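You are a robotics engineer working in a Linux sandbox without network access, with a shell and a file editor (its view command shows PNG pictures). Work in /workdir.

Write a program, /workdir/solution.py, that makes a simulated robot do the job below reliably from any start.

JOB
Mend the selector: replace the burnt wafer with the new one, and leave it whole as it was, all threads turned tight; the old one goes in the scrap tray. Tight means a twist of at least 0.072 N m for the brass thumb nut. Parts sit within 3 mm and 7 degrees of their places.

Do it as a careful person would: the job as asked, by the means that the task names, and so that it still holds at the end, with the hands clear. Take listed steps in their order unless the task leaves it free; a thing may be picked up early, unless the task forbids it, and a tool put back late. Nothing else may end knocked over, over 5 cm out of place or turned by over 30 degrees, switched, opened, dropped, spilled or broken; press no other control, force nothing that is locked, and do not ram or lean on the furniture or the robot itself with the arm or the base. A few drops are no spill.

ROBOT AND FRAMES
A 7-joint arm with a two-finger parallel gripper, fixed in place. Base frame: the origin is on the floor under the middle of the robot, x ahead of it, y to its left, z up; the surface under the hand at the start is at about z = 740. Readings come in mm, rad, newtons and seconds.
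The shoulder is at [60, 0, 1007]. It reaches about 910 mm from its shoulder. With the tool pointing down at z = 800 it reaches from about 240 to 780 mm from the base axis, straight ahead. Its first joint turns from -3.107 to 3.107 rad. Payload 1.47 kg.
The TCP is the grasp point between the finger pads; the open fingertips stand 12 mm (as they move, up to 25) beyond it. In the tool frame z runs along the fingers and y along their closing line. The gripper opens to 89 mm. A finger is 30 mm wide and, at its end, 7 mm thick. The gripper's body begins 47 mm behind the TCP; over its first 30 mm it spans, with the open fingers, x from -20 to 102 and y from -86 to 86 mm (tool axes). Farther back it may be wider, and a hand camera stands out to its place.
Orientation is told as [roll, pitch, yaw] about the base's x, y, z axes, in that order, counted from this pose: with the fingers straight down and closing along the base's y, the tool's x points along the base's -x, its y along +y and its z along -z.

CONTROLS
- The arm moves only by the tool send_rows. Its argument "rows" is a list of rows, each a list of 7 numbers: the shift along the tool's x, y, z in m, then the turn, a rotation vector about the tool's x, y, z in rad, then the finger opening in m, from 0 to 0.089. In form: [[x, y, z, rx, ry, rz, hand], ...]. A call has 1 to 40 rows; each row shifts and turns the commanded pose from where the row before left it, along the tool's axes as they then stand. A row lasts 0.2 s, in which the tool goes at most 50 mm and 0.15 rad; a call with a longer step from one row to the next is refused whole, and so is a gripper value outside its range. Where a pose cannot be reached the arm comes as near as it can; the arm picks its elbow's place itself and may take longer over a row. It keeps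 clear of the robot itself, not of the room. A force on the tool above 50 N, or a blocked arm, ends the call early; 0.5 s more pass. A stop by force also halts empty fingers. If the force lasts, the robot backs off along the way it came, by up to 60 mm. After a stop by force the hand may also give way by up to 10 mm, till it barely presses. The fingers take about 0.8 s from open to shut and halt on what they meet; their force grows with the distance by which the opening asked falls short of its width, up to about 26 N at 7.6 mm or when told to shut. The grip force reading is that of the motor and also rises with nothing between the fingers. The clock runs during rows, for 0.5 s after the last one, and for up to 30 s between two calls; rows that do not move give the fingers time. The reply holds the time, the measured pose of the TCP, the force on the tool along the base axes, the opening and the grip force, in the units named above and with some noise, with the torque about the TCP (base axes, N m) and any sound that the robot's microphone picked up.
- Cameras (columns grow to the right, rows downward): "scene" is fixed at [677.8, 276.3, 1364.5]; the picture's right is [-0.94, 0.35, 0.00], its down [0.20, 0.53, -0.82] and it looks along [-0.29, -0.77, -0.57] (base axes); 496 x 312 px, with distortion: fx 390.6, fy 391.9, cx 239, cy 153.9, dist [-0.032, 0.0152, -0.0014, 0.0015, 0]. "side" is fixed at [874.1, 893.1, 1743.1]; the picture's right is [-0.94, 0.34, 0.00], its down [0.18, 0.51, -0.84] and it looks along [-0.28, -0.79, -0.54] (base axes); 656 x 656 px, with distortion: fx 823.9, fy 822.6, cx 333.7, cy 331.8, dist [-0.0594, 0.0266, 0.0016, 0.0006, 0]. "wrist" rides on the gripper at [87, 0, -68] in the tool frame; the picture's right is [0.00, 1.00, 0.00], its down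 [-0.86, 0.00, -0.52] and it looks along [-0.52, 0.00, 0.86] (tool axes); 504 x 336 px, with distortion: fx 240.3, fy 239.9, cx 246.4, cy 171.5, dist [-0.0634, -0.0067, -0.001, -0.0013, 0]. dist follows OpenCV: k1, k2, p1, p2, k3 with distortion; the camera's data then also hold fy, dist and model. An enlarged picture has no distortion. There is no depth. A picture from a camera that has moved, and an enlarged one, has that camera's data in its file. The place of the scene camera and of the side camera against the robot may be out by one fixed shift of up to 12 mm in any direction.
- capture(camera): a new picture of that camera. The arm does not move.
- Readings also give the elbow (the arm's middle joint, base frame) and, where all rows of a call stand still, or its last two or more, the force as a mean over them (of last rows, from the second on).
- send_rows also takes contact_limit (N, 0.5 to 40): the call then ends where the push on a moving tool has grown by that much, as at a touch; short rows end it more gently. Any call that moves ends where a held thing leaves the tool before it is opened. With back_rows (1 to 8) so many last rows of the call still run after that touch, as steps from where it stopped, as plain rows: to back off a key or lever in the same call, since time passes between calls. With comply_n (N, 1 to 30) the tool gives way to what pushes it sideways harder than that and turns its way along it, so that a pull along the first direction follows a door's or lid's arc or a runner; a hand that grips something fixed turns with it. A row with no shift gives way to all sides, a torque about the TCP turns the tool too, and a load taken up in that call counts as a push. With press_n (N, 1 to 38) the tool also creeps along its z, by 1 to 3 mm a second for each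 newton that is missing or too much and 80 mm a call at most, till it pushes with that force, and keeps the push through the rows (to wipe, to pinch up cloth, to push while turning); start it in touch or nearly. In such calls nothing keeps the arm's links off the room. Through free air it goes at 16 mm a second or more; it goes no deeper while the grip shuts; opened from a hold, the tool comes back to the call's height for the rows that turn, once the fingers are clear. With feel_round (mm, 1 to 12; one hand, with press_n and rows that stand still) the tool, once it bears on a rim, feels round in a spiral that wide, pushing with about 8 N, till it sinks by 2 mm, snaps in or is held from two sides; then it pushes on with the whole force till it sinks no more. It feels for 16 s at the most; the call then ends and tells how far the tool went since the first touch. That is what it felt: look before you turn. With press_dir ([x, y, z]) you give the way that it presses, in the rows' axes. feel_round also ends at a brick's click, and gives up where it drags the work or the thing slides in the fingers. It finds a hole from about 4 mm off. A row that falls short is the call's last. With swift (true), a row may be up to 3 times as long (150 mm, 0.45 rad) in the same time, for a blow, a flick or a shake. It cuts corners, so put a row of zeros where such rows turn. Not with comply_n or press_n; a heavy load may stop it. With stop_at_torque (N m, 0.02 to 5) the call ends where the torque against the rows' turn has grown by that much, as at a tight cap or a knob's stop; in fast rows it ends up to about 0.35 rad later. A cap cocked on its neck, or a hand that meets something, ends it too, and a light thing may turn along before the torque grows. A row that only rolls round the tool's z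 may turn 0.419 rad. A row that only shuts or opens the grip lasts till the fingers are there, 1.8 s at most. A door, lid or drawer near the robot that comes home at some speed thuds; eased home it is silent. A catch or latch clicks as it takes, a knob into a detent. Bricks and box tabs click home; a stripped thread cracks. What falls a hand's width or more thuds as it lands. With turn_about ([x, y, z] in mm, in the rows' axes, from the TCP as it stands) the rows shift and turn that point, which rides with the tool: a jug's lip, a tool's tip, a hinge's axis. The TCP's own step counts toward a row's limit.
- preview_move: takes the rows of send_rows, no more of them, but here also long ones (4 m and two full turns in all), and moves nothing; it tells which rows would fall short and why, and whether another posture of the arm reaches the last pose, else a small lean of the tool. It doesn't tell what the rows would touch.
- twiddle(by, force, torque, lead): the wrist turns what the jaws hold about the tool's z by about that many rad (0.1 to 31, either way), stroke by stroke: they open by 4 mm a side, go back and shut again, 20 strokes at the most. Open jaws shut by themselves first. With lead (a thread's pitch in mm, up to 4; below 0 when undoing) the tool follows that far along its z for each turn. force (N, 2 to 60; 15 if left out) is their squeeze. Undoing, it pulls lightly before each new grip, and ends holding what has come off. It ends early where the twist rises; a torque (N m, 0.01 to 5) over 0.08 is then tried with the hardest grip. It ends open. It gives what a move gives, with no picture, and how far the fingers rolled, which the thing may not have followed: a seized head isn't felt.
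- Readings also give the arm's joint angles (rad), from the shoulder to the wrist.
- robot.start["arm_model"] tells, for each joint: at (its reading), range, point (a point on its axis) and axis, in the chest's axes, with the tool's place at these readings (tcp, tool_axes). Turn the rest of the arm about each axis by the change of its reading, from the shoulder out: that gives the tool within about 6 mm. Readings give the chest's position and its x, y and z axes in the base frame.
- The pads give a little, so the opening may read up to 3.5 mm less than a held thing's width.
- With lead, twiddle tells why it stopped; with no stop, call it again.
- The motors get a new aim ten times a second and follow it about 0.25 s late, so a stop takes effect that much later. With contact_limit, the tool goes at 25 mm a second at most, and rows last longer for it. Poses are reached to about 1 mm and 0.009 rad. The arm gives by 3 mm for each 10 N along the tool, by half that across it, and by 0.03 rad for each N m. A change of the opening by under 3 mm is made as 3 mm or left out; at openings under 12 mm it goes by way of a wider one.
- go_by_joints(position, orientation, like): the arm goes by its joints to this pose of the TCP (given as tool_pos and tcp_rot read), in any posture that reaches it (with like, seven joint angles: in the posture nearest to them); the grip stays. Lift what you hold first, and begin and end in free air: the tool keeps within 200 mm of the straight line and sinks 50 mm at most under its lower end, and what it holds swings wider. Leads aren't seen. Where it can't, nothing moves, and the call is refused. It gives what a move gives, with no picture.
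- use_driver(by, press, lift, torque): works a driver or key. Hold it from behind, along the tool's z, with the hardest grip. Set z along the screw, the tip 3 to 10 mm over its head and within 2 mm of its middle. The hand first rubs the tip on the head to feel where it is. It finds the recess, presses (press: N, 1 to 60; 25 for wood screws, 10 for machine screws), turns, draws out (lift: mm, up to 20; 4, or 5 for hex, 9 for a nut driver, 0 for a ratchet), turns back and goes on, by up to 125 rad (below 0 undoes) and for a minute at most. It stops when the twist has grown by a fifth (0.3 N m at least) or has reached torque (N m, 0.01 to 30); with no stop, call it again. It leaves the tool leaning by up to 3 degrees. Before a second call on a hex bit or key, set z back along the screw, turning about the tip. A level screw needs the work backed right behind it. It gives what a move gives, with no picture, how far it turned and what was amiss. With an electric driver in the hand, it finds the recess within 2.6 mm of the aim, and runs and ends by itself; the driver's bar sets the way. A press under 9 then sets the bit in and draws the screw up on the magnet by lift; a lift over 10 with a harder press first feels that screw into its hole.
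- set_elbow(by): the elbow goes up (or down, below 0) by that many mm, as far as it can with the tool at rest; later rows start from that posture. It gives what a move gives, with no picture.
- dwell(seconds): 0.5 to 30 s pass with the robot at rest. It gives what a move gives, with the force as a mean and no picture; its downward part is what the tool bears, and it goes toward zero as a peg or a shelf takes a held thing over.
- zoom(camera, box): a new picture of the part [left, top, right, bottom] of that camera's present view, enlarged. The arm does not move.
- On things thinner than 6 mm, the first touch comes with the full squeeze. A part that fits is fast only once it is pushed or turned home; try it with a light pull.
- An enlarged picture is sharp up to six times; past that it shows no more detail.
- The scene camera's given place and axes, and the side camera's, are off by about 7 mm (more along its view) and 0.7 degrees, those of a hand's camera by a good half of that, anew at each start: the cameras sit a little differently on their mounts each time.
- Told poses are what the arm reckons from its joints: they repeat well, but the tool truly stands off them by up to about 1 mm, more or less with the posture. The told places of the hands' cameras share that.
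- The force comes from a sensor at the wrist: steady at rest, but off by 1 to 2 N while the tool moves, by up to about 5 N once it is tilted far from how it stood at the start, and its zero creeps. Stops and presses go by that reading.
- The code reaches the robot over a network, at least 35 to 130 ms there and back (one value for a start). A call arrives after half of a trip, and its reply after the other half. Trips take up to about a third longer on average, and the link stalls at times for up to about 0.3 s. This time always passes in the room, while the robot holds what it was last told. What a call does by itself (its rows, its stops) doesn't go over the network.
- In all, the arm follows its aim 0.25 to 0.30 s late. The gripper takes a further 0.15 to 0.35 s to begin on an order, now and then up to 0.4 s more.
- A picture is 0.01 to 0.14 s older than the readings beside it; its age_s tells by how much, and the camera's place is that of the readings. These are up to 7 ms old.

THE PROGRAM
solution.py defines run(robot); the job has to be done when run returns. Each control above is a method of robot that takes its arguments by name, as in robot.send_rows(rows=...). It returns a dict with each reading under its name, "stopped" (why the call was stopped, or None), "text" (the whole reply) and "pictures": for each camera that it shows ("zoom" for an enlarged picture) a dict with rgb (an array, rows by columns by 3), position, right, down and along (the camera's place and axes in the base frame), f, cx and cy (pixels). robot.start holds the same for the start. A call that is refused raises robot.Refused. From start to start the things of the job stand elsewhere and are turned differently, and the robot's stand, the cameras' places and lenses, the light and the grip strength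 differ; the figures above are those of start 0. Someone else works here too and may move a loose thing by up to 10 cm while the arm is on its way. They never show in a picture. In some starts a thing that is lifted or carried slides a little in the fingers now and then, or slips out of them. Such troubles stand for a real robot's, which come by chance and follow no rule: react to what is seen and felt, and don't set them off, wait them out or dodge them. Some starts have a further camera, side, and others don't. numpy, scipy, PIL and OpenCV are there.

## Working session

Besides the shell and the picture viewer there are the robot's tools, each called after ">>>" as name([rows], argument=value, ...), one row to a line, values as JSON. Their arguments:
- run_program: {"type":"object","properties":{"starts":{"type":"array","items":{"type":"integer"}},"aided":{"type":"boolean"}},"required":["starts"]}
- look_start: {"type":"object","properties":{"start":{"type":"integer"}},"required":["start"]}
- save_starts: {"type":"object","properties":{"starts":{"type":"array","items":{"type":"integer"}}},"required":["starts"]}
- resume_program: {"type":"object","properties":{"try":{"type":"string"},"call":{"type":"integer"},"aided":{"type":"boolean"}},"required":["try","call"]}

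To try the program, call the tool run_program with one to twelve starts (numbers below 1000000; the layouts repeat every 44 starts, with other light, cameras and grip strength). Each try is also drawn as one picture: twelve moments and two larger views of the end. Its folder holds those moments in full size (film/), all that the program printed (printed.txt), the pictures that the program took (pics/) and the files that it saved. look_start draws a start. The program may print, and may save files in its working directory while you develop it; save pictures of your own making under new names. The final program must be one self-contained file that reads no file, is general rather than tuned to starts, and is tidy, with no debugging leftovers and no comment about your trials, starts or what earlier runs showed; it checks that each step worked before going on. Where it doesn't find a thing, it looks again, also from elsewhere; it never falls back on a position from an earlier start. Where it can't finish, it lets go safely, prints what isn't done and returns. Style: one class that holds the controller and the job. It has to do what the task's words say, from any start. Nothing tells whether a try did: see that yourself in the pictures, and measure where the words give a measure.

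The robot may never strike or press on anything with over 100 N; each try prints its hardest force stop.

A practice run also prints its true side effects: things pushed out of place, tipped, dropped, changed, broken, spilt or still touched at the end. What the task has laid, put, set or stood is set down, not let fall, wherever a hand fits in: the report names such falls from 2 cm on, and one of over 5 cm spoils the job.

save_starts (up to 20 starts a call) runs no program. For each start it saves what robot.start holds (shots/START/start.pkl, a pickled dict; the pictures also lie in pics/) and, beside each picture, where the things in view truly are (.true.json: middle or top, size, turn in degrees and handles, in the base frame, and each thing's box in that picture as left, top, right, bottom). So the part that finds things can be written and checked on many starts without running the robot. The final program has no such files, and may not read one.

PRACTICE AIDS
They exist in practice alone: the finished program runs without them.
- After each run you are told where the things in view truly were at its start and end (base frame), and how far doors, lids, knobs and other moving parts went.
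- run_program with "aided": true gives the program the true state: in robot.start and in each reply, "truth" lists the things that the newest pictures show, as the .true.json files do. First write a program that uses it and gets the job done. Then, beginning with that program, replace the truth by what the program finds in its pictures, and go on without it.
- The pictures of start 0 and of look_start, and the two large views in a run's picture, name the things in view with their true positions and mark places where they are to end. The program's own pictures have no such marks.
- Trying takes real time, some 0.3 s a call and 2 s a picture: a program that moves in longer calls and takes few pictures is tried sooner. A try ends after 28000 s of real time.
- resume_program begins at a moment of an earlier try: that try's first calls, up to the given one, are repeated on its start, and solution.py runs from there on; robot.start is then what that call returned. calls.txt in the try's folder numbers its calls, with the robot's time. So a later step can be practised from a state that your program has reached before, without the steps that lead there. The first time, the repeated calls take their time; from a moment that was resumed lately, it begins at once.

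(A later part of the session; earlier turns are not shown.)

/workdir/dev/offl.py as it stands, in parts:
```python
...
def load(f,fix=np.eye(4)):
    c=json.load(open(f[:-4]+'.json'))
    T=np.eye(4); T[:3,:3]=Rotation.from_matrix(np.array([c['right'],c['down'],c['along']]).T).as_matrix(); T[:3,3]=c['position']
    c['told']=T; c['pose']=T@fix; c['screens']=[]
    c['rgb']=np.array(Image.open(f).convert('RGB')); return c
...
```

```bash
cd /workdir/dev; sed -n 420,760p main.py
```

```text
        """The handiest pose of the tool that grips the loose part, is in reach and touches nothing else."""
        floor = outline_of(part, frame)[:, 2].min() - 10 * (part.kind in FLAT and frame[2, 3] > RAIL_Z - 2)
        toppled = part.kind not in FLAT and tilt_of(frame) >= 0.5
        for pitch in np.radians([0, 10, 20, 30, 45, 60, -10, -20]):
            for along in (10, 6, 13, 0, -6, -12) if toppled else (0, 4, -4, 8, -8, 12, -12):
                for start in grip_frames(part, frame):
                    room = lowest_tip(part, start @ grip_of(part, 0, pitch, along)) - floor - 0.4
                    depth = min(part.depth, room / math.cos(pitch))
                    tool = start @ grip_of(part, depth, pitch, along)
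                    way_in = [backed(tool, by) for by in (0, 15, 30, 45)] + [raised(backed(tool, 45), 30)]
                    if (depth > 1 and overreach(way_in[3]) < 0 and overreach(tool) < 0 and abs(roll_of(tool)) < 2.7
                            and not any(norm((tool - failed)[:3] * (8, 8, 8, 1)) < 5 for failed in self.failed_grips)
                            and not self.touches(part, *way_in)):
                        return tool
        raise Setback(f"the {part.name} lies where it cannot be gripped")

    def reach_for(self, part, tool):
        """Feels its way to the pose with open fingers."""
        self.travel(backed(tool, 45), part.gap)
        if not self.move((backed(tool, 12), 5), (tool, 3), rest=1, contact_limit=6):
            if norm((self.tool - tool)[:3, 3]) > 1.5:
                self.back_away(part, f"the fingers met something on their way to the {part.name}")

    def back_away(self, part, reason):
        self.held = None
        self.send([part.gap])
        self.move((backed(self.aim, 45), 10))
        raise Setback(reason)

    def take(self, part, frame, tool):
        self.reach_for(part, tool)
        self.send([0])
        if not abs(self.opening - part.width) < 4:
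            self.back_away(part, f"the fingers did not find the {part.name}")
        self.held, self.in_hand = part, inverse(tool) @ frame
        self.in_hand[::2, 3] = (inverse(self.tool) @ frame)[::2, 3]

    def lift(self, by, limit):
        """Draws the held part back along the fingers, and lets go of it if it sticks."""
        part, end = self.held, backed(self.aim, by)
        if not (self.move((end, 4), contact_limit=limit) or self.move((end, 2), contact_limit=limit)):
            self.lying[part] = self.tool @ self.in_hand
            self.back_away(part, f"the {part.name} is stuck")

    def lift_off_posts(self):
        self.lift(max(12, MAT_Z + SHAFT_TOP + 4 - (self.tool @ self.in_hand)[2, 3]), 25 if self.held is KNOB else 8)

    def pick_up(self, part):
        """Takes the part from wherever it is. True if it is then held squarely enough to be mounted."""
        if part not in self.stack:
            frame = self.locate(part)
            off_seat = inverse(self.seat_of(part)) @ frame
            if part.kind != "nut" or norm(off_seat[:3, 3] * (3, 3, 1)) > 9 or tilt_of(off_seat) > 0.3:
                return self.pick_up_loose(part, frame)
            self.count_as_mounted(part)
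        self.go_over_seat(part)
        if part.kind == "nut":
            self.unscrew(part)
        else:
            self.take(part, self.seat_of(part), self.seat_of(part) @ grip_of(part))
        self.stack.remove(part)
        self.lift_off_posts()
        return False

    def pick_up_loose(self, part, frame):
        tool = self.choose_grip(part, frame)
        regular = on_known_floor(frame)
        if part.kind in ROUND and tilt_of(frame) < 0.5:
            frame = max(grip_frames(part, frame), key=lambda each: each[:3, 1] @ -tool[:3, 1])
        self.failed_grips.append(tool)
        self.take(part, frame, tool)
        self.failed_grips.clear()
        del self.lying[part]
        if regular:
            self.lift(12, 8)
        elif frame[2, 3] > MAT_Z + 50 and tool[2, 2] < -0.9:
            self.lift_off_posts()
        else:
            self.lift(45, 8)
        mounting = self.seat_of(part) @ inverse(self.in_hand)
        return regular and abs(roll_of(mounting)) < 2.7 and not self.touches(part, mounting)

    def put_down(self, tool):
        """Lowers the held part from over that pose of the tool till it touches, lets go and rises."""
        part = self.held
        self.travel(raised(tool, 30))
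        self.move((raised(tool, 12), 5), (raised(tool, 3), 3), (raised(tool, -6), 1), contact_limit=2.5)
        self.let_go()
        self.move((raised(self.aim, 45), 10))

    def parking_place(self):
        """A pose of the tool that sets the held part on a free spot of the mat, as upright as the hand can."""
        part = self.held
        righting = math.atan2(self.in_hand[0, 2], -self.in_hand[2, 2])
        pitch = min(righting, STEEPEST) if righting > -0.55 else STEEPEST * (righting < -2.4)
        first = max(0, len(UPPER_PARTS) - len(self.stack)) % 6
        for yaw in np.radians([0, 180, 45, -45, 135, -135, 90, -90]):
            for x, y in PARKING[first:] + PARKING[:first]:
                tool = self.selector @ level(0, 0, 0, yaw) @ pose(turn=(0, -pitch, 0)) @ FLIP
                tool = shifted(tool, carried(self.selector, np.array([x, y, 0])) - middle_of(part, tool @ self.in_hand))
                outline = outline_of(part, tool @ self.in_hand)
                tool = raised(tool, MAT_Z - min(outline[:, 2].min(), lowest_tip(part, tool)))
                free = all(norm(outline[:, None, :2] - outline_of(other, frame)[:, :2], axis=2).min() > 25
                           and norm((tool - frame)[:2, 3]) > 0.6 * other.width
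                           for other, frame in self.lying.items() if other != part)
                if (free and abs(roll_of(tool)) < 2.5 and overreach(raised(tool, 45)) < 0
                        and norm(backed(tool, WRIST_LENGTH)[:2, 3]) > 260 and not self.touches(part, tool)):
                    return tool
        raise Setback(f"there is no free place for the {part.name}")

    def park(self):
        """Sets the held part down on the mat and sees where it lies."""
        part, tool = self.held, self.parking_place()
        frame = tool @ self.in_hand
        self.put_down(tool)
        if tilt_of(frame) < 0.6:
            self.lying[part] = level(*middle_of(part, frame)[:2], MAT_Z, math.atan2(-frame[0, 1], frame[1, 1]))
        self.locate(part)

    # ------------------------------------------------------------ taking the selector apart

    def nut_grip(self, nut, roll):
        """The tool's pose on a seated nut, with the last joint at roll."""
        place = self.seat_of(nut)[:3, 3]
        return level(*place, bearing(place) - roll) @ grip_of(nut)

    def unscrew(self, nut):
        """Turns a nut till a light pull lifts it, and keeps hold of it."""
        start = self.nut_grip(nut, ROLL_LIMIT)
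        self.reach_for(nut, start)
        for _ in range(14):
            turns = self.rolled(start, -2 * ROLL_LIMIT)
            self.send([0] + turns + [raised(turns[-1], STROKE_RISE + 3.5)], rest=3)
            if abs(self.opening - nut.width) > 3:
                break
            if self.tool[2, 3] > self.aim[2, 3] - 1.6 and self.force[2] > -3:
                self.held, self.in_hand = nut, inverse(grip_of(nut))
                return
            end, start = raised(turns[-1], STROKE_RISE), raised(start, STROKE_RISE)
            self.send([end, nut.gap] + self.rolled(end, 2 * ROLL_LIMIT))
        self.back_away(nut, f"the {nut.name} did not come off")

    def remove(self, part):
        if not self.held:
            self.pick_up(part)
        self.park()

    def scrap(self, part):
        """Takes the part off and lays it in the tray, leaning the hand outwards if the tray stands far off."""
        if not self.held:
            self.pick_up(part)
        place = level(*self.locate(TRAY)[:2, 3], MAT_Z + 4, yaw_of(self.selector))
        if self.in_hand[0, 0] < 0:
            place = place @ level(0, 0, 0, math.pi)
        axis = np.cross(place[:3, 3] - SHOULDER, UP)
        for lean in np.arange(0, 0.7, 0.02):
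            tool = turned(place, axis / norm(axis) * lean, place[:3, 3]) @ inverse(self.in_hand)
            if overreach(raised(tool, 45 + 40 * math.sin(lean))) < 0:
                break
        self.put_down(raised(tool, 40 * math.sin(lean)))
        tray = self.locate(TRAY)
        frame = self.fit_lying(part, place)
        self.lying[part] = self.search(part, place[:3, 3]) if frame is None else frame
        if (abs(carried(inverse(tray), outline_of(part, self.lying[part]))) > (65, 75, 25)).any():
            raise Setback(f"the {part.name} does not lie in the tray")

    # ------------------------------------------------------------ putting it together

    def fetch(self, part):
        """Gets a square grip on the part. One that lies awkwardly is first stood on the mat."""
        for _ in range(6):
            if self.held:
                self.park()
            if self.pick_up(part):
                return
        raise Setback(f"the {part.name} could not be stood upright")

    def lower_onto(self, part):
        """Threads the held part on its posts. Returns how far over its seat it came to rest."""
        entry = (STUD_TOP if part.x else SHAFT_TOP) - part.z
        resting = {"nut": 6.5, "knob": 4.0}.get(part.kind, 1.8)
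        self.go_over_seat(part, entry + 12)
        self.measure_held()
        wanted = self.seat_of(part) @ inverse(self.in_hand)
        self.move((raised(wanted, entry + 5), 3), rest=1)
        tool = shifted(wanted, 0.7 * (wanted - self.tool)[:3, 3] * (1, 1, 0))
        inside = min(entry, STUD_TOP - part.z) - 3
        self.move((raised(tool, entry + 2), 3), (raised(tool, inside), 1), (raised(tool, min(inside, 3)), 3),
                  (raised(tool, -2), 1), contact_limit=7)
        for wiggle in (0, 0.025, 0.05):
            if part.kind in FLAT or self.tool[2, 3] - wanted[2, 3] > resting:
                self.press(9, rest=5 + int(self.tool[2, 3] - wanted[2, 3]) // 3)
            if self.tool[2, 3] - wanted[2, 3] < resting:
                break
            if wiggle and part.kind not in ROUND:
                axis = self.seat_of(part)[:3, 3]
                self.press(5, [turned(self.aim, UP * wiggle * math.sin(phase), axis)
                               for phase in np.linspace(0, 2 * math.pi, 17)])
            self.press(8, feel_round=3)
        gap = self.tool[2, 3] - wanted[2, 3]
        if not -3 < gap < resting or norm((self.tool - wanted)[:2, 3]) > 5:
            self.lift_off_posts()
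            raise Setback(f"the {part.name} did not go on")
        return gap

    def tighten(self, nut):
        for _ in range(4):
            self.read(self.robot.twiddle(by=6, force=26, torque=TIGHTENING, lead=THREAD_PITCH))
            self.aim, self.hand = self.tool, self.opening
            if "torque" in self.stopped:
                return
        self.back_away(nut, f"the {nut.name} did not get tight")

    def screw_on(self, nut, gap):
        """Turns down a nut that sits on its stud, gap mm over its seat, and tightens it."""
        seated = self.nut_grip(nut, -ROLL_LIMIT)
        start = raised(seated, max(gap, 0))
        self.send(self.rolled(self.aim, -roll_of(self.aim) - ROLL_LIMIT) + [start])
        for _ in range(14):
            start = raised(start, -min(STROKE_RISE, start[2, 3] - seated[2, 3]))
            self.send([0, raised(start, -0.7)])
            if not self.send(self.rolled(self.aim, 2 * ROLL_LIMIT), rest=2, stop_at_torque=0.06):
                break
            end = start @ level(0, 0, 0, 2 * ROLL_LIMIT)
            self.send([end, nut.gap] + self.rolled(end, -2 * ROLL_LIMIT))
        self.tighten(nut)

    def feel_top(self, part, push):
        """Touches a mounted part's top with the shut fingertips, pushes if asked, and tells how high it stands."""
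        tool = raised(self.seat_of(part) @ FLIP, part.height + tip_length(0))
        self.move((raised(self.aim, tool[2, 3] + 10 - self.aim[2, 3]), 10))
        self.travel(raised(tool, 10))
        self.send([0])
        self.move((raised(tool, -3), 1), contact_limit=2.5)
        if push and self.stopped:
            self.press(push, rest=15)
        height = self.tool[2, 3] - tool[2, 3]
        self.move((raised(tool, 10), 10))
        return height

    def seen_in_place(self, part):
        """Whether a picture from this side or another shows the part on its seat, turned the right way."""
        for roll in (1.57, 0):
            self.view_from(self.seat_of(part)[:3, 3], roll, CLEAR_Z, 10)
            self.check_selector()
            seat = self.seat_of(part)
            view = self.look_for(part, middle_of(part, seat), max(75, 2 * part.width + 10))
            frame, share = refine([view], SHAPES[part.kind], seat, (2, 2, 0, 0, 0, 0.05 * (part.kind not in ROUND)))
            miss = inverse(seat) @ frame
            if share > 0.4 and norm(miss[:3, 3]) < 2.5 and abs(yaw_of(miss)) < 0.1:
                return True
        return False

    def install(self, part):
        self.fetch(part)
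        gap = self.lower_onto(part)
        self.let_go()
        self.count_as_mounted(part)
        if part.kind == "nut":
            self.screw_on(part, gap)
        seated = part.kind not in ("nut", "knob") or abs(self.feel_top(part, 30 * (part is KNOB))) < 2.2
        self.move((raised(self.aim, 25), 10))
        if not (seated and self.seen_in_place(part)):
            self.stack.remove(part)
            self.lying[part] = self.seat_of(part)
            raise Setback(f"the {part.name} does not sit in its place")

    def retighten(self, nut):
        """Tightens the first nut again, as the second one may have eased it."""
        self.go_over_seat(nut)
        self.reach_for(nut, self.seat_of(nut) @ grip_of(nut))
        self.tighten(nut)
        self.move((raised(self.aim, 25), 10))

    # ------------------------------------------------------------ the job

    def survey(self):
        """Finds the selector, and beside it the tray and the new wafer."""
        self.find_selector()
        self.calibrate_camera()
        for part, side in ((TRAY, (-200, -20, 0)), (NEW_WAFER, (215, -85, 0))):
            self.lying[part] = self.search(part, carried(self.selector, np.array(side)))

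    def withdraw(self):
        """Sets down whatever is still held, and takes the open hand clear."""
        if self.held:
            self.put_down(self.parking_place())
        self.send([max(self.hand, min(self.opening + 8, 89))])
        self.travel(within_reach(at_height(self.aim, max(CLEAR_Z + 50, self.aim[2, 3]))))
        self.send([89])

    def steps(self):
        """The job, as what is to be done, the method that does it, and its part."""
        return ([("find the things", self.survey)]
                + [(f"take off the {part.name}", self.remove, part) for part in reversed(UPPER_PARTS)]
                + [("lay the burnt wafer in the tray", self.scrap, BURNT_WAFER)]
                + [(f"mount the {part.name}", self.install, part) for part in [NEW_WAFER] + UPPER_PARTS[:-1]]
                + [("tighten the left thumb nut again", self.retighten, LEFT_NUT),
                   ("mount the knob", self.install, KNOB)])

    def persist(self, method, *arguments):
        """Does a step, and starts it again after a setback. True if it got done."""
        for _ in range(5):
            try:
                method(*arguments)
                return True
            except Setback as setback:
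                print(f"Setback: {setback}.")
            except self.robot.Refused as refusal:
                print(f"Refused: {refusal}")
                self.aim = self.tool
        return False

    def run(self):
        steps, left = self.steps(), []
        for index, (_, *call) in enumerate(steps):
            if not self.persist(*call):
                left = [text for text, *_ in steps[index:]]
                break
        if not self.persist(self.withdraw):
            left.append("take the hand clear")
        print(f"Not done: {'; '.join(left)}." if left else "The selector is mended.")


def run(robot):
    SelectorRepair(robot).run()
```

```bash
cd /workdir/dev; cat geo.py; cat hooks.py
```

```text
"""Mends the selector: takes the stack apart, swaps the burnt wafer for the new one and builds it up again.

Things are found by fitting their edges in pictures of the hand's camera, and set down by touch.
Lengths are in mm, angles in rad, forces in N.
"""
import math
from collections import namedtuple

import cv2
import numpy as np
from scipy.spatial.transform import Rotation

MAT_Z, BOARD_Z, RAIL_Z = 740.0, 750.0, 762.0   # the mat, the parking board and its rails
UP = np.array([0.0, 0.0, 1.0])
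FLIP = np.diag([1.0, -1.0, -1.0, 1.0])


# ---------------------------------------------------------------- poses (4 x 4, mm)

def pose(place=(0, 0, 0), turn=(0, 0, 0)):
    """A pose from a place and a rotation vector."""
    result = np.eye(4)
    result[:3, :3] = Rotation.from_rotvec(turn).as_matrix()
    result[:3, 3] = place
    return result


def level(x, y, z, yaw):
    return pose((x, y, z), (0, 0, yaw))


def shifted(frame, by):
    """The pose moved along the base's axes."""
    return pose(by) @ frame


def yaw_of(frame):
    return math.atan2(frame[1, 0], frame[0, 0])


def tilt_of(frame):
    return math.acos(np.clip(frame[2, 2], -1, 1))


def turn_of(frame):
    return Rotation.from_matrix(frame[:3, :3]).as_rotvec()


def carried(frame, points):
    return points @ frame[:3, :3].T + frame[:3, 3]


def wrap(angle):
    return (angle + math.pi) % (2 * math.pi) - math.pi


inverse = np.linalg.inv
norm = np.linalg.norm


# ---------------------------------------------------------------- shapes

def circle(radius, x=0.0, y=0.0):
    angles = np.linspace(0, 2 * math.pi, 32, endpoint=False)
    return np.stack([x + radius * np.cos(angles), y + radius * np.sin(angles)], 1)


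def box(width, depth, x=0.0, y=0.0, corner=0.0):
    points = []
    for quarter, (sx, sy) in enumerate(((1, 1), (-1, 1), (-1, -1), (1, -1))):
        for angle in (quarter + np.linspace(0, 1, 4 if corner else 1)) * math.pi / 2:
            points.append((x + sx * (width / 2 - corner) + corner * math.cos(angle),
                           y + sy * (depth / 2 - corner) + corner * math.sin(angle)))
    return np.array(points)


def line(outline, z, spacing=2.0):
    """A closed flat outline, as points and tangents."""
    points, tangents = [], []
    for a, b in zip(outline, np.roll(outline, -1, 0)):
        count = max(1, round(norm(b - a) / spacing))
        for share in (np.arange(count) + 0.5) / count:
            points.append([*(a + share * (b - a)), z])
            tangents.append([*((b - a) / norm(b - a)), 0.0])
    return {"edges": [np.hstack([points, tangents])]}


def block(outline, bottom, top):
    """A convex prism that hides what lies behind it, as half spaces."""
    sides = np.roll(outline, -1, 0) - outline
    normals = np.stack([sides[:, 1], -sides[:, 0]], 1) / norm(sides, axis=1)[:, None]
    walls = np.column_stack([normals, np.zeros(len(normals)), -(normals * outline).sum(1)])
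    return {"solids": [np.vstack([walls, [0, 0, 1, -top], [0, 0, -1, bottom]])]}


def prism(outline, bottom, top):
    return shape(block(outline, bottom, top), line(outline, top), line(outline, bottom, 4.0))


def drum(radius, bottom, top, x=0.0, y=0.0):
    return shape(prism(circle(radius, x, y), bottom, top), {"drums": [(x, y, radius, bottom, top)]})


def shape(*pieces):
    return {key: [item for piece in pieces for item in piece.get(key, [])]
            for key in ("edges", "solids", "drums")}


def placed(piece, x, y, z):
    """The shape moved within its frame."""
    by = np.array([x, y, z], float)
    return {"edges": [edges + [*by, 0, 0, 0] for edges in piece["edges"]],
            "solids": solids_at(piece, pose(by)),
            "drums": [(a + x, b + y, r, low + z, high + z) for a, b, r, low, high in piece["drums"]]}


def solids_at(piece, frame):
    return [planes @ inverse(frame) for planes in piece["solids"]]


def hidden(points, eye, solids):
    """Which points the solids hide from the eye."""
    result = np.zeros(len(points), bool)
    for planes in solids:
        near = planes[:, :3] @ eye + planes[:, 3] + 0.2
        slope = points @ planes[:, :3].T + planes[:, 3] + 0.2 - near
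        cut = -near / np.where(abs(slope) < 1e-9, 1e-9, slope)
        enter = np.where(slope < 0, cut, 0).max(1)
        leave = np.where(slope >= 0, cut, 1).min(1)
        result |= enter < np.minimum(leave, 1)
    return result


# ---------------------------------------------------------------- pictures

def project(view, points):
    local = carried(inverse(view["pose"]), np.asarray(points, float))
    depth = np.maximum(local[..., 2], 1.0)
    x, y = local[..., 0] / depth, local[..., 1] / depth
    if "dist" in view:
        k1, k2, p1, p2, k3 = view["dist"]
        r2 = np.minimum(x * x + y * y, 2.5)
        gain = 1 + r2 * (k1 + r2 * (k2 + r2 * k3))
        x, y = (x * gain + 2 * p1 * x * y + p2 * (r2 + 2 * x * x),
                y * gain + p1 * (r2 + 2 * y * y) + 2 * p2 * x * y)
    return np.stack([view["cx"] + view["f"] * x, view["cy"] + view.get("fy", view["f"]) * y], -1)


def lookup(image, pixels):
    flat = pixels.reshape(-1, 2).astype(np.float32)
    grid = np.pad(flat, ((0, -len(flat) % 512), (0, 0))).reshape(-1, 512, 2)
    values = cv2.remap(image, grid, None, cv2.INTER_LINEAR)
    return values.reshape(-1, *image.shape[2:])[:len(flat)].reshape(pixels.shape[:-1] + image.shape[2:])


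def in_picture(view, pixels, margin=3):
    height, width = view["rgb"].shape[:2]
    return ((pixels > margin) & (pixels < (width - 1 - margin, height - 1 - margin))).all(-1)


def edge_strength(view, pixels, normals, blur):
    """How strongly the colour changes along the normals, less the change across them."""
    if ("slopes", blur) not in view:
        smooth = cv2.GaussianBlur(view["rgb"].astype(np.float32), (0, 0), blur)
        dx = cv2.Sobel(smooth, cv2.CV_32F, 1, 0) * blur / 8
        dy = cv2.Sobel(smooth, cv2.CV_32F, 0, 1) * blur / 8
        view["slopes", blur] = np.dstack([(dx * dx).sum(2), (dx * dy).sum(2), (dy * dy).sum(2)])
    xx, xy, yy = np.moveaxis(lookup(view["slopes", blur], pixels), -1, 0)
    nx, ny = normals[..., 0], normals[..., 1]
    along = np.maximum(xx * nx * nx + 2 * xy * nx * ny + yy * ny * ny, 0)
    return np.maximum(np.sqrt(along) - np.sqrt(np.maximum(xx + yy - along, 0)), 0)


def visible_edges(view, piece, frame):
    """The edge points that show in the view (in the shape's frame) and their normals in the picture."""
    eye = carried(inverse(frame), view["pose"][:3, 3])
    edges = list(piece["edges"])
    for x, y, radius, bottom, top in piece["drums"]:
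        distance = math.hypot(eye[0] - x, eye[1] - y)
        if distance > 3 * radius:
            for side in (1, -1):
                angle = math.atan2(eye[1] - y, eye[0] - x) + side * math.acos(radius / distance)
                edges.append(np.array([[x + radius * math.cos(angle), y + radius * math.sin(angle), z, 0, 0, 1]
                                       for z in np.arange(bottom + 0.75, top, 1.5)]))
    edges = np.vstack(edges)
    points = edges[:, :3]
    pixels = project(view, carried(frame, points))
    tangents = project(view, carried(frame, points + 0.1 * edges[:, 3:])) - pixels
    normals = tangents[:, ::-1] * (1, -1) / (norm(tangents, axis=1)[:, None] + 1e-9)
    keep = in_picture(view, pixels) & ~hidden(points, eye, piece["solids"])
    keep = np.flatnonzero(keep & ~hidden(carried(frame, points), view["pose"][:3, 3], view["screens"]))
    if abs(frame[2, 2]) < 0.7:   # on its side, a shape's flat outlines crowd together in the picture
        cells = (pixels[keep] / (1.8 * pixels_per_mm(view, frame))).astype(int) @ (1, 10000)
        keep = keep[np.unique(cells, return_index=True)[1]]
    return points[keep], normals[keep]


def pixels_per_mm(view, frame):
    return view["f"] / max(carried(inverse(view["pose"]), frame[:3, 3])[2], 20.0)


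def match_edges(view, piece, frame, reach):
    """For each visible edge point, the picture's edge within reach (pixels) and a weight."""
    points, normals = visible_edges(view, piece, frame)
    if len(points) == 0:
        return points, normals, normals, np.zeros(0)
    pixels = project(view, carried(frame, points))
    steps = np.arange(-reach, reach + 0.1, 0.5)
    strength = edge_strength(view, pixels[:, None] + steps[:, None] * normals[:, None], normals[:, None], 1.0)
    left, middle, right = strength[:, :-2], strength[:, 1:-1], strength[:, 2:]
    merit = np.sqrt(middle) * ((middle >= left) & (middle > right)) * np.exp(-(steps[1:-1] / reach) ** 2)
    best = np.arange(len(points)), merit.argmax(1)
    bend = np.maximum(2 * middle[best] - left[best] - right[best], 1e-6)
    offset = steps[1:-1][best[1]] + 0.25 * np.clip((right[best] - left[best]) / bend, -1, 1)
    weights = (merit[best] > 0) * middle[best] ** 2 / (middle[best] ** 2 + 25)
    return points, normals, pixels + offset[:, None] * normals, weights


def solve(misses, weights, spread, start, tolerance):
    """Robust least squares: the values that make misses(values) small, held near zero by their spread."""
    values, spread = np.array(start, float), np.array(spread, float)
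    free = np.flatnonzero(spread)
    for _ in range(4):
        now = misses(values)
        slopes = np.stack([(misses(values + 1e-4 * np.eye(len(values))[k]) - now) / 1e-4 for k in free], 1)
        trust = weights / (1 + (now / tolerance) ** 2) ** 2
        prior = spread[free] ** -2.0
        values[free] -= np.linalg.solve(slopes.T @ (slopes * trust[:, None]) + np.diag(prior),
                                        slopes.T @ (trust * now) + prior * values[free])
    return values


def edge_misses(view, frame, matches):
    points, normals, pixels, _ = matches
    return ((project(view, carried(frame, points)) - pixels) * normals).sum(1)


def refine(views, piece, frame, spread, reach=1.5):
    """The pose near frame that fits the edges best, and the share of them that it explains.

    spread gives the doubt in the shape's x, y, z and its turns about them; reach is in mm."""
    values = np.zeros(6)

    def moved(by):
        return frame @ pose(by[:3], by[3:])

    widest = max(3.0, reach * pixels_per_mm(views[0], frame))
    for width in (widest, max(3.0, widest / 2), 3.0, 2.5):
        matches = [match_edges(view, piece, moved(values), round(2 * width) / 2) for view in views]
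        weights = np.concatenate([match[3] for match in matches])
        if len(weights) < 12:
            return frame, 0.0

        def misses(by):
            return np.concatenate([edge_misses(view, moved(by), match) for view, match in zip(views, matches)])

        values = solve(misses, weights, spread, values, width / 2)
    close = abs(misses(values)) < max(1.2, 0.33 * pixels_per_mm(views[0], frame))
    return moved(values), float(np.mean(weights * close))


def agreement(view, piece, frame):
    """The share of the edges that the view bears out, counted less where much of the shape is hidden."""
    shown, all_edges = (len(visible_edges(each, piece, frame)[0]) for each in (view, {**view, "screens": []}))
    return refine([view], piece, frame, (0.2, 0.2, 0.2, 0, 0, 0.03), 0.5)[1] * min(1, 1.5 * shown / max(all_edges, 40))


def sweep(views, piece, frames, span, step=1.0, count=1):
    """The poses that fit the edges best, of the given ones and their level shifts by up to span."""
    ticks = np.arange(-span, span + step / 2, step)
    shifts = np.stack(np.meshgrid(ticks, ticks, 0.0), -1).reshape(-1, 3)
    scores = np.zeros((len(frames), len(shifts)))
    for view in views:
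        blur = max(1.0, round(1.2 * step * pixels_per_mm(view, frames[0])) / 2)
        for k, frame in enumerate(frames):
            points, normals = visible_edges(view, piece, frame)
            if len(points) >= 12:
                every = 1 + len(points) // (250 if len(shifts) < 2000 else 90)
                pixels = project(view, carried(frame, points[::every]) + shifts[:, None])
                strength = edge_strength(view, pixels, normals[::every], blur)
                scores[k] += (strength / (strength + 6)).mean(1)
    found = []
    for _ in range(count):
        k, j = np.unravel_index(scores.argmax(), scores.shape)
        found.append(shifted(frames[k], shifts[j]))
        scores[:, norm(shifts - shifts[j], axis=1) < 15] = 0
    return found


def variants(frame, degrees=(0,), rises=(0,)):
    return [frame @ level(0, 0, rise, math.radians(turn)) for turn in degrees for rise in rises]


def calibrate(views, piece, frames):
    """The camera's offset from its told place, and the one level pose of the shape, from fits to single views."""
    matches = [match_edges(view, piece, frame, 3.0) for view, frame in zip(views, frames)]
    middle = level(*np.mean([frame[:2, 3] for frame in frames], 0), MAT_Z, yaw_of(frames[0]))

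    def unpack(values):
        return pose(values[:3], values[3:6]), middle @ level(values[6], values[7], 0, values[8])

    def misses(values):
        offset, frame = unpack(values)
        return np.concatenate([
            edge_misses({**view, "pose": shifted(view["pose"], values[9 + 3 * k:12 + 3 * k]) @ offset}, frame, match)
            for k, (view, match) in enumerate(zip(views, matches))])

    weights = np.concatenate([match[3] for match in matches]) / 20
    spread = [4] * 3 + [0.01] * 3 + [10, 10, 0.1] + [0.15] * 3 * len(views)
    values = np.zeros(len(spread))
    for tolerance in (100.0, 3.0, 1.0):
        values = solve(misses, weights, spread, values, tolerance)
    return unpack(values)


def camera_pose(picture):
    result = pose(picture["position"])
    axes = np.column_stack([picture["right"], picture["down"], picture["along"]])
    result[:3, :3] = Rotation.from_matrix(axes).as_matrix()
    return result


def along_ray(view, point, z):
    """The point at height z that the view shows in the same place."""
    ray = view["pose"][:3, 3] - point
    return point + ray * (z - point[2]) / ray[2]


def colours_at(view, points):
    pixels = project(view, points)
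    colours = lookup(cv2.GaussianBlur(view["rgb"].astype(np.float32), (0, 0), 1.0), pixels)
    return colours, in_picture(view, pixels)


def chroma(colours):
    return (colours + 5) / (colours + 5).sum(-1, keepdims=True)


# ======================= development harness =======================
import pickle, sys, os, time, traceback, threading, random, signal
np.set_printoptions(suppress=True, precision=2, linewidth=200)
LOG = open('log.txt', 'w')
DEV = dict(n=0, job=None, k=0)
def log(*a): print(*a, file=LOG, flush=True)
def rel(T):
    j = DEV['job']
    if j is not None and j.selector is not None: T = inverse(j.selector) @ T
    return T
def ps(T, tool=False):
    T = rel(T); R = T @ FLIP if tool else T
    e = np.degrees(Rotation.from_matrix(R[:3, :3]).as_euler('xyz'))
    return '(%.2f %.2f %.2f | %.1f %.1f %.1f)' % (*T[:3, 3], *e)
def where():
    f = sys._getframe(2); names = []
    while f:
        if 'self' in f.f_locals and isinstance(f.f_locals['self'], SelectorRepair) and f.f_code.co_name not in ('send', 'run', 'wrapped'): names.append(f.f_code.co_name)
        f = f.f_back
    return '<'.join(names[:3])
SEEN = {}
def note_truth(truth):
    j = DEV['job']
    if j is None or j.selector is None: return
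    for t in truth:
        if 'centre' not in t: continue
        old = SEEN.setdefault(t['name'], [])
        key = np.array([*t['centre'], t.get('tilt', 0) / 5])
        if old and all(norm(key - k) > 2.5 for k in old) and not (j.held and t['centre'][2] > 850):
            p = carried(inverse(j.selector), np.array(t['centre']))
            log('      TRUTH', t['name'], np.round(p), 'yaw %.0f' % np.degrees(wrap(math.radians(t['yaw']) - yaw_of(j.selector))), 'tilt', t.get('tilt'))
        if all(norm(key - k) > 2.5 for k in old): old.append(key)
def inject(r, kw):
    j = DEV['job']; rows = np.array(kw['rows'])
    if not (j.held and len(kw) == 1 and abs(rows[:, :3]).sum() > 0.1 and DEV.get('drop') == DEV.get('step')): return r.send_rows(**kw)
    DEV['drop'] = None; rng = DEV['rng']
    k = rng.randrange(0, max(1, len(rows) - 4)); rows = rows[:k + 3]; rows[k:, 6] = (j.held.width + 8) / 1000
    if rng.random() < TUMBLE and j.held.kind not in FLAT and j.tool[2, 3] < 850:
        rows = np.array([[0, 0, -0.03, 0, 0, 0, 0]] * 2 + [[0, 0, 0, 0, 0.13, 0, 0]] * rng.randrange(6, 10) + [[0] * 6 + [0.04]] * 2)
    r.send_rows(rows=rows.tolist()); r.send_rows(rows=[[0] * 6 + [rows[-1, 6]]] * 2)
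    o = r.send_rows(rows=[[0] * 7]); o['stopped'] = 'row 1: the held thing left the tool (INJECTED); the commanded pose is now the measured one'
    log('      INJECTED DROP', j.held.name)
    return o
def watchdog():
    while True:
        time.sleep(5)
        if time.time() - DEV['t0'] > LIMIT or time.time() - DEV['beat'] > 240:
            log('!! WATCHDOG'); os._exit(3)
class Spy:
    def __init__(s, r): s._r = r; s.start = r.start; s.Refused = r.Refused
    def __getattr__(s, name):
        def call(**kw):
            DEV['beat'] = time.time()
            try: o = inject(s._r, kw) if name == 'send_rows' else getattr(s._r, name)(**kw)
            except s._r.Refused as e:
                log('REFUSED', name, e); raise
            DEV['n'] += 1
            if o.get('truth'): DEV['truth'] = o['truth']; note_truth(o['truth'])
            if 'tool_pos' in o:
                T = pose(o['tool_pos'] + DEV['job'].reading_shift); T[:3, :3] = Rotation.from_euler('xyz', o['tcp_rot']).as_matrix() @ np.diag([-1, 1, -1])
                j = DEV['job']; F = np.array(o['ft_force']); M = np.array(o['moment'])
                if j.selector is not None: F = j.selector[:3, :3].T @ F; M = j.selector[:3, :3].T @ M
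                log(DEV['n'], 't%.0f' % o['clock'], where(), ps(T, True), 'F%.1f,%.1f,%.1f' % tuple(F), ('m%.1f' % o['mean force'][2]) if 'mean force' in o else '', 'Mz%.3f' % M[2], 'o%.1f/%.0f' % (o['opening'], o['grip_force']), 'j7 %.2f' % o['joint angles'][6], (o['stopped'] or '')[11:75])
                extra = [l for l in o['text'].split('\n') if not any(l.startswith(k) for k in ('clock', 'tool_pos', 'tcp_rot', 'ft_force', 'moment', 'opening', 'grip_force', 'joint', 'elbow', 'chest', 'mean force', 'stopped'))]
                if extra: log('      TEXT', ' | '.join(extra)[:400])
            return o
        return call
PARTS = {p.name: p for p in [NEW_WAFER, BURNT_WAFER, TRAY] + UPPER_PARTS}
_refine = refine
def refine(views, piece, frame, spread, reach=1.5):
    out, q = _refine(views, piece, frame, spread, reach)
    if spread[0] == 0.2 or 'fit_resting' in where(): return out, q
    name = next((n for n, p in SHAPES.items() if p is piece), 'selector'); v = views[-1]; j = DEV['job']
    hand = inverse(v['tool']) @ out
    e = np.degrees(Rotation.from_matrix((FLIP @ hand)[:3, :3]).as_euler('xyz'))
    log('   ', DEV['n'], 'FIT', where(), name, ps(out), 'q%.2f' % q, 'hand', hand[:3, 3], e)
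    im = v['rgb'].copy(); P, _ = visible_edges(v, piece, out)
    for u in project(v, carried(out, P)): cv2.circle(im, (int(u[0] * 8), int(u[1] * 8)), 5, (0, 255, 0), -1, cv2.LINE_AA, 3)
    DEV['k'] += 1; cv2.imwrite('ov_%03d_%d.jpg' % (DEV['n'], DEV['k']), im[..., ::-1])
    return out, q
_fr = SelectorRepair.fit_resting
def fit_resting(self, part, views, spots):
    f, q = _fr(self, part, views, spots)
    log('   ', DEV['n'], 'REST', len(views), part.name, np.round(carried(inverse(self.selector), middle_of(part, f)), 1), 'tilt %.0f q%.2f' % (np.degrees(tilt_of(f)), q))
    return f, q
SelectorRepair.fit_resting = fit_resting
_look = SelectorRepair.look
def look(self, *a, **k):
    v = _look(self, *a, **k)
    pickle.dump({**{x: y for x, y in v.items() if x != 'rgb'}, 'selector': self.selector, 'lying': [(p.name, f) for p, f in self.lying.items()], 'stack': len(self.stack), 'held': self.held and self.held.name, 'in_hand': self.in_hand, 'where': where(), 'truth': DEV.get('truth')}, open('view_%03d.pkl' % DEV['n'], 'wb'))
    return v
SelectorRepair.look = look
class Pk(pickle.Pickler):
    def persistent_id(s, o): return o.name if isinstance(o, Part) else None
class Un(pickle.Unpickler):
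    def persistent_load(s, n): return PARTS[n]
def run(robot):
    spy = Spy(robot)
    if RESUME:
        st = Un(open('/workdir/runs/%s/state_%03d.pkl' % RESUME, 'rb')).load()
        job = SelectorRepair.__new__(SelectorRepair); job.__dict__.update(st['job']); job.robot = spy; job.read(robot.start); DEV['n'] = RESUME[1]; first = st['step']
    else:
        job = SelectorRepair(spy); first = 0
    DEV['job'] = job
    DEV['t0'] = DEV['beat'] = time.time(); threading.Thread(target=watchdog, daemon=True).start()
    DEV['rng'] = rng = random.Random(int(sum(robot.start['pictures']['wrist']['rgb'].ravel()[::97].astype(int))))
    drops = rng.sample(DROP_STEPS, min(DROPS, len(DROP_STEPS)))
    steps = job.steps()
    def wrap_step(k, fn):
        def wrapped(*a):
            if k < first or k >= STOP: return
            if DEV.get('step') != k: DEV['drop'] = k if k in drops else None
            DEV['step'] = k
            Pk(open('state_%03d.pkl' % DEV['n'], 'wb')).dump(dict(step=k, job={x: y for x, y in job.__dict__.items() if x not in ('robot', 'steps')}))
            log('== STEP', k, fn.__name__, [s.name for s in a], 'at call', DEV['n'], 'cpu %.0f real %.0f' % (time.process_time(), time.time() - DEV['t0']))
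            try: return fn(*a)
            except Exception as e:
                log('!! ', repr(e), '' if isinstance(e, Setback) else traceback.format_exc()); raise
        return wrapped
    job.steps = lambda: [(st[0], wrap_step(k, st[1])) + tuple(st[2:]) for k, st in enumerate(steps)]
    job.run()
    Pk(open('state_%03d.pkl' % DEV['n'], 'wb')).dump(dict(step=STOP, job={x: y for x, y in job.__dict__.items() if x not in ('robot', 'steps')}))
    log('== END', DEV['n'], 'offset', job.camera_offset[:3, 3], np.degrees(turn_of(job.camera_offset)), 'selector', job.selector[:3, 3] if job.selector is not None else None)
```

```bash
cd /workdir/runs; ls | tail -70 | tr '\n' ' '; echo; for f in */log.txt; do grep -H -B1 -A6 "left the tool" $f | grep -v INJECT | grep -A6 -B1 "left the tool" | grep -E "left the tool|TRUTH|!!" | head -12; done 2>/dev/null | cut -c1-230 | head -80
```

```text
004_start0 005_start0 006_start0 007_start0 008_start0 009_start0 010_start0 011_start0 012_start0 012_start16 012_start25 012_start34 012_start36 012_start5 013_start0 014_start0 014_start5 015_start0 015_start5 016_start10 016_start19 016_start34 016_start5 017_start19 018_start19 019_start19 020_start19 021_start10 021_start25 022_start100 022_start101 022_start102 022_start103 022_start104 022_start105 022_start106 022_start107 022_start108 022_start109 022_start110 022_start111 023_start112 023_start113 023_start114 023_start115 023_start116 023_start117 023_start118 023_start119 023_start120 023_start121 023_start122 023_start123 024_start112 025_start112 025_start113 025_start114 025_start115 026_start116 026_start117 026_start118 026_start119 026_start120 026_start121 026_start122 026_start123 026_start124 026_start125 026_start126 026_start127 
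015_start0/log.txt:96 t156 move<travel<put_down (21.89 -47.23 170.30 | 0.0 0.3 149.7) F0.1,0.4,0.0 Mz0.000 o0.0/21 j7 -1.01 stopped in row 12: the held thing left the tool; the commanded pose is now the measured one 
015_start0/log.txt:      TEXT heard: thud | stopped in row 12: the held thing left the tool; the commanded pose is now the measured one
015_start0/log.txt-!!  Slipped()
022_start104/log.txt:232 t531 move<travel<lower_onto (-0.35 -135.79 142.49 | 0.2 -0.0 0.1) F0.1,1.1,0.0  Mz0.000 o0.0/22 j7 1.33 row 3: the held thing left the tool; the commanded pose is now t
022_start104/log.txt-!!  Slipped()
026_start116/log.txt-      TRUTH brass thumb nut [   3. -125.    8.] yaw 19 tilt 0
026_start116/log.txt:53 t146 move<travel<put_down (0.09 -134.26 155.56 | 0.1 -0.1 0.6) F-0.1,0.3,-0.3  Mz-0.010 o0.0/22 j7 1.67 row 32: the held thing left the tool; the commanded pose is now 
026_start116/log.txt-!!  Setback('the right thumb nut slipped out of the fingers') 
026_start116/log.txt-      TRUTH scale plate [  -1. -169.   10.] yaw -0 tilt 16
026_start116/log.txt:240 t518 move<travel<go_over_seat (0.29 -113.06 154.97 | -0.4 0.0 -0.2) F-0.5,0.4,-0.7  Mz-0.010 o38.4/2 j7 1.63 row 8: the held thing left the tool; the commanded pose is now t
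026_start116/log.txt-!!  Setback('the scale plate slipped out of the fingers') 
026_start117/log.txt-      TRUTH switch spacer [-14. -81.   6.] yaw 81 tilt 90
026_start117/log.txt:103 t287 move<travel<put_down (75.85 -170.10 154.53 | 0.1 -0.1 0.1) F0.3,0.3,0.2  Mz-0.020 o0.0/21 j7 1.28 row 7: the held thing left the tool; the commanded pose is now t
026_start117/log.txt-!!  Setback('the right spacer slipped out of the fingers') 
026_start123/log.txt-      TRUTH brass thumb nut [-168. -168.    9.] yaw 49 tilt 52
026_start123/log.txt:53 t149 move<travel<put_down (4.00 -119.73 156.77 | 0.2 0.0 26.3) F0.1,0.5,0.3  Mz0.010 o0.0/23 j7 1.06 row 27: the held thing left the tool; the commanded pose is now 
026_start123/log.txt-!!  Setback('the right thumb nut slipped out of the fingers') 
```

```bash
cd /workdir/runs; for f in 026*/log.txt; do echo "== $f"; grep -E "INJECTED DROP|!!|== STEP" $f | grep -B1 -E "INJECTED DROP|!!" | grep -v "^--" | cut -c1-140; done
```

```text
== 026_start116/log.txt
== STEP 2 remove ['right thumb nut'] at call 32 cpu 13 real 104
!!  Setback('the right thumb nut slipped out of the fingers') 
== STEP 7 scrap ['burnt wafer'] at call 132 cpu 20 real 752
      INJECTED DROP burnt wafer
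!!  Setback('the burnt wafer slipped out of the fingers') 
== STEP 9 install ['left spacer'] at call 181 cpu 25 real 913
!!  Setback('the fingers did not find the left spacer') 
== STEP 11 install ['scale plate'] at call 233 cpu 28 real 1048
!!  Setback('the scale plate slipped out of the fingers') 
== STEP 11 install ['scale plate'] at call 240 cpu 28 real 1066
!!  Setback('the scale plate lies where it cannot be gripped') 
== STEP 11 install ['scale plate'] at call 252 cpu 35 real 1091
!!  Setback('the scale plate lies where it cannot be gripped') 
== STEP 11 install ['scale plate'] at call 268 cpu 46 real 1128
!!  Setback('the scale plate lies where it cannot be gripped') 
== STEP 11 install ['scale plate'] at call 276 cpu 52 real 1149
!!  Setback('the scale plate lies where it cannot be gripped') 
== 026_start117/log.txt
== STEP 5 remove ['right spacer'] at call 96 cpu 14 real 684
!!  Setback('the right spacer slipped out of the fingers') 
== STEP 5 remove ['right spacer'] at call 103 cpu 14 real 703
!!  Setback('the right spacer lies where it cannot be gripped') 
== STEP 5 remove ['right spacer'] at call 108 cpu 15 real 713
!!  Setback('the right spacer lies where it cannot be gripped') 
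== STEP 5 remove ['right spacer'] at call 115 cpu 17 real 725
!!  Setback('the right spacer lies where it cannot be gripped') 
== STEP 5 remove ['right spacer'] at call 128 cpu 20 real 742
!!  Setback('the right spacer lies where it cannot be gripped') 
== 026_start118/log.txt
== STEP 3 remove ['left thumb nut'] at call 58 cpu 13 real 347
      INJECTED DROP left thumb nut
!!  Setback('the left thumb nut slipped out of the fingers') 
== STEP 3 remove ['left thumb nut'] at call 79 cpu 13 real 588
!!  Setback('the left thumb nut lies where it cannot be gripped') 
== STEP 10 install ['right spacer'] at call 219 cpu 42 real 971
      INJECTED DROP right spacer
!!  Setback('the right spacer slipped out of the fingers') 
== 026_start119/log.txt
== STEP 10 install ['right spacer'] at call 170 cpu 15 real 820
      INJECTED DROP right spacer
!!  Setback('the right spacer slipped out of the fingers') 
== STEP 10 install ['right spacer'] at call 177 cpu 15 real 841
!!  Setback('the fingers did not find the right spacer') 
== STEP 12 install ['left thumb nut'] at call 242 cpu 19 real 1028
      INJECTED DROP left thumb nut
!!  Setback('the left thumb nut slipped out of the fingers') 
== 026_start120/log.txt
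== STEP 2 remove ['right thumb nut'] at call 32 cpu 13 real 98
      INJECTED DROP right thumb nut
!!  Setback('the right thumb nut slipped out of the fingers') 
== STEP 6 remove ['left spacer'] at call 120 cpu 19 real 705
      INJECTED DROP left spacer
!!  Setback('the left spacer slipped out of the fingers') 
== 026_start121/log.txt
== STEP 2 remove ['right thumb nut'] at call 32 cpu 13 real 104
      INJECTED DROP right thumb nut
!!  Setback('the right thumb nut slipped out of the fingers') 
== STEP 2 remove ['right thumb nut'] at call 53 cpu 13 real 332
!!  Setback('the right thumb nut lies where it cannot be gripped') 
== STEP 2 remove ['right thumb nut'] at call 85 cpu 30 real 400
!!  Setback('the right thumb nut lies where it cannot be gripped') 
== STEP 2 remove ['right thumb nut'] at call 163 cpu 75 real 584
!!  Setback('the right thumb nut lies where it cannot be gripped') 
== STEP 2 remove ['right thumb nut'] at call 182 cpu 84 real 625
!!  Setback('the right thumb nut lies where it cannot be gripped') 
== 026_start122/log.txt
== STEP 1 remove ['knob'] at call 20 cpu 12 real 71
      INJECTED DROP knob
!!  Setback('the knob slipped out of the fingers') 
== STEP 12 install ['left thumb nut'] at call 228 cpu 26 real 1044
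      INJECTED DROP left thumb nut
!!  Setback('the left thumb nut slipped out of the fingers') 
== 026_start123/log.txt
== STEP 2 remove ['right thumb nut'] at call 32 cpu 13 real 107
!!  Setback('the right thumb nut slipped out of the fingers') 
== STEP 2 remove ['right thumb nut'] at call 53 cpu 13 real 349
!!  Setback('the right thumb nut lies where it cannot be gripped') 
== STEP 2 remove ['right thumb nut'] at call 108 cpu 45 real 473
!!  Setback('the right thumb nut lies where it cannot be gripped') 
== STEP 2 remove ['right thumb nut'] at call 116 cpu 51 real 495
!!  Setback('the right thumb nut lies where it cannot be gripped') 
== STEP 2 remove ['right thumb nut'] at call 124 cpu 58 real 518
!!  Setback('the right thumb nut lies where it cannot be gripped') 
== 026_start124/log.txt
== STEP 4 remove ['scale plate'] at call 84 cpu 13 real 573
      INJECTED DROP scale plate
!!  Setback('the scale plate slipped out of the fingers') 
== STEP 11 install ['scale plate'] at call 202 cpu 21 real 935
      INJECTED DROP scale plate
!!  Setback('the scale plate slipped out of the fingers') 
== STEP 11 install ['scale plate'] at call 210 cpu 21 real 950
!!  Setback('the scale plate lies where it cannot be gripped') 
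== STEP 11 install ['scale plate'] at call 220 cpu 27 real 972
!!  Setback('the scale plate lies where it cannot be gripped') 
== STEP 11 install ['scale plate'] at call 222 cpu 28 real 974
!!  Setback('the scale plate lies where it cannot be gripped') 
== STEP 11 install ['scale plate'] at call 224 cpu 28 real 976
!!  Setback('the scale plate lies where it cannot be gripped') 
== 026_start125/log.txt
== STEP 3 remove ['left thumb nut'] at call 66 cpu 16 real 354
      INJECTED DROP left thumb nut
!!  Setback('the left thumb nut slipped out of the fingers') 
== STEP 11 install ['scale plate'] at call 214 cpu 24 real 1015
      INJECTED DROP scale plate
!!  Setback('the scale plate slipped out of the fingers') 
== STEP 11 install ['scale plate'] at call 221 cpu 24 real 1034
!!  Setback('the fingers did not find the scale plate') 
== STEP 11 install ['scale plate'] at call 238 cpu 31 real 1073
!!  Setback('the scale plate was not found') 
== STEP 11 install ['scale plate'] at call 334 cpu 87 real 1276
!!  Setback('the scale plate was not found') 
== STEP 11 install ['scale plate'] at call 422 cpu 141 real 1465
!!  Setback('the scale plate was not found') 
== 026_start126/log.txt
== STEP 4 remove ['scale plate'] at call 84 cpu 13 real 594
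      INJECTED DROP scale plate
!!  Setback('the scale plate slipped out of the fingers') 
== STEP 4 remove ['scale plate'] at call 91 cpu 14 real 626
!!  Setback('the scale plate lies where it cannot be gripped') 
== STEP 4 remove ['scale plate'] at call 101 cpu 20 real 655
!!  Setback('the scale plate lies where it cannot be gripped') 
== STEP 4 remove ['scale plate'] at call 103 cpu 20 real 657
!!  Setback('the scale plate lies where it cannot be gripped') 
== STEP 4 remove ['scale plate'] at call 105 cpu 20 real 659
!!  Setback('the scale plate lies where it cannot be gripped') 
== 026_start127/log.txt
== STEP 10 install ['right spacer'] at call 169 cpu 15 real 809
      INJECTED DROP right spacer
!!  Setback('the right spacer slipped out of the fingers') 
== STEP 12 install ['left thumb nut'] at call 216 cpu 18 real 937
      INJECTED DROP left thumb nut
!!  Setback('the left thumb nut slipped out of the fingers') 
```

```bash
cd /workdir; ls shots | wc -l; ls shots/5 shots/5/pics; python3 - <<'E'
import json,glob,pickle,numpy as np
t=json.load(open(glob.glob('shots/5/pics/*scene.true.json')[0]))
for x in (t if isinstance(t,list) else t['things']): print(x)
s=pickle.load(open('shots/5/start.pkl','rb'))
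am=s['arm_model']
print(am if not isinstance(am,dict) else {k:(v if k!='joints' else [j['range'] for j in v]) for k,v in am.items()})
E
ls runs/026_start119 runs/026_start119/film | head -40 | tr '\n' ' '
```

```text
48
shots/5:
pics
start.pkl

shots/5/pics:
000_scene.json
000_scene.png
000_scene.true.json
000_side.json
000_side.png
000_side.true.json
000_wrist.json
000_wrist.png
000_wrist.true.json
{'name': 'switch spacer', 'centre': [500.0, -525.0, 783.0], 'size': [12.0, 12.0, 18.0], 'yaw': -135.0, 'tilt': 0, 'foot_top_z': [774.0, 792.0]}
{'name': 'switch spacer', 'centre': [500.0, -525.0, 807.0], 'size': [12.0, 12.0, 18.0], 'yaw': -135.0, 'tilt': 0, 'foot_top_z': [798.0, 816.0]}
{'name': 'switch spacer', 'centre': [500.0, -525.0, 831.0], 'size': [12.0, 12.0, 18.0], 'yaw': -135.0, 'tilt': 0, 'foot_top_z': [822.0, 840.0]}
{'name': 'green wafer', 'centre': [477.0, -548.0, 795.0], 'size': [80.0, 50.0, 6.0], 'yaw': -135.0, 'tilt': 0, 'foot_top_z': [792.0, 798.0], 'box': [231, 177, 263, 198]}
{'name': 'new wafer', 'centre': [291.0, -642.0, 765.0], 'size': [80.0, 50.0, 6.0], 'yaw': -141.0, 'tilt': 0, 'foot_top_z': [762.0, 768.0], 'box': [286, 251, 322, 285]}
{'name': 'scale plate', 'centre': [477.0, -548.0, 842.0], 'size': [92.0, 52.0, 5.0], 'yaw': -135.0, 'tilt': 0, 'foot_top_z': [840.0, 845.0], 'box': [224, 155, 272, 192]}
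{'name': 'brass thumb nut', 'centre': [500.0, -525.0, 852.0], 'size': [18.0, 18.0, 14.0], 'yaw': -135.0, 'tilt': 0, 'foot_top_z': [845.0, 859.0], 'box': [231, 156, 241, 166]}
{'name': 'brass thumb nut', 'centre': [455.0, -571.0, 852.0], 'size': [18.0, 18.0, 14.0], 'yaw': -135.0, 'tilt': 0, 'foot_top_z': [845.0, 859.0], 'box': [255, 172, 265, 182]}
{'name': 'selector knob', 'centre': [477.0, -548.0, 858.0], 'size': [27.0, 27.0, 20.0], 'yaw': -135.0, 'tilt': 0, 'foot_top_z': [848.0, 868.0], 'box': [241, 161, 254, 176]}
{'name': 'burnt wafer', 'centre': [477.0, -548.0, 819.0], 'size': [80.0, 50.0, 6.0], 'yaw': -135.0, 'tilt': 0, 'foot_top_z': [816.0, 822.0], 'box': [231, 175, 264, 192]}
{'name': 'scrap', 'top': [668.0, -435.0, 744.0], 'size': [124.0, 144.0], 'yaw': -164.0}
{'name': 'selector base', 'centre': [477.0, -548.0, 800.0], 'size': [150.0, 110.0, 121.0], 'yaw': -135.0, 'tilt': 0, 'foot_top_z': [740.0, 861.0], 'box': [206, 160, 288, 232]}
{'name': 'scrap tray', 'centre': [668.0, -435.0, 752.0], 'size': [130.0, 150.0, 25.0], 'yaw': -164.0, 'tilt': 0, 'foot_top_z': [740.0, 765.0], 'box': [161, 113, 230, 166]}
{'at': [-0.66392, -0.01623, -0.00995, 1.91829, 0.0, 1.23988, 2.46528], 'range': [[-3.05433, 3.05433], [-2.02458, 2.05949], [-3.05433, 3.05433], [-0.05236, 3.15905], [-3.05433, 3.05433], [-1.65806, 3.10669], [-3.05433, 3.05433]], 'point': [[60.0, 0.0, 0.0], [60.0, 0.0, 0.0], [56.2, 2.9, 293.0], [97.3, -29.8, 293.8], [370.0, -247.7, 255.7], [370.0, -247.7, 255.7], [429.4, -295.1, 158.7]], 'axis': [[0.0, 0.0, 1.0], [0.6162, 0.7876, 0.0], [-0.0128, 0.01, 0.9999], [0.6241, 0.7814, 0.0002], [0.7389, -0.5901, -0.3252], [0.6241, 0.7814, 0.0001], [-0.0002, 0.0003, -1.0]], 'slides': [False, False, False, False, False, False, False], 'tcp': [429.4, -295.0, 8.9], 'tool_axes':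 [[-1.0, -0.0024, 0.0002], [-0.0024, 1.0, 0.0003], [-0.0002, 0.0003, -1.0]]}
runs/026_start119: calls.txt film film.png log.txt ov_004_1.jpg ov_006_2.jpg ov_008_3.jpg ov_010_4.jpg ov_012_5.jpg ov_012_6.jpg ov_022_7.jpg ov_032_8.jpg ov_032_9.jpg ov_034_10.jpg ov_058_11.jpg ov_058_12.jpg ov_060_13.jpg ov_084_14.jpg ov_084_15.jpg ov_086_16.jpg ov_096_17.jpg ov_096_18.jpg ov_098_19.jpg ov_108_20.jpg ov_108_21.jpg ov_110_22.jpg ov_120_23.jpg ov_120_24.jpg ov_122_25.jpg ov_128_26.jpg ov_128_27.jpg ov_134_28.jpg ov_134_29.jpg ov_135_30.jpg ov_135_31.jpg ov_137_32.jpg ov_137_33.jpg ov_143_34.jpg ov_144_35.jpg 
```

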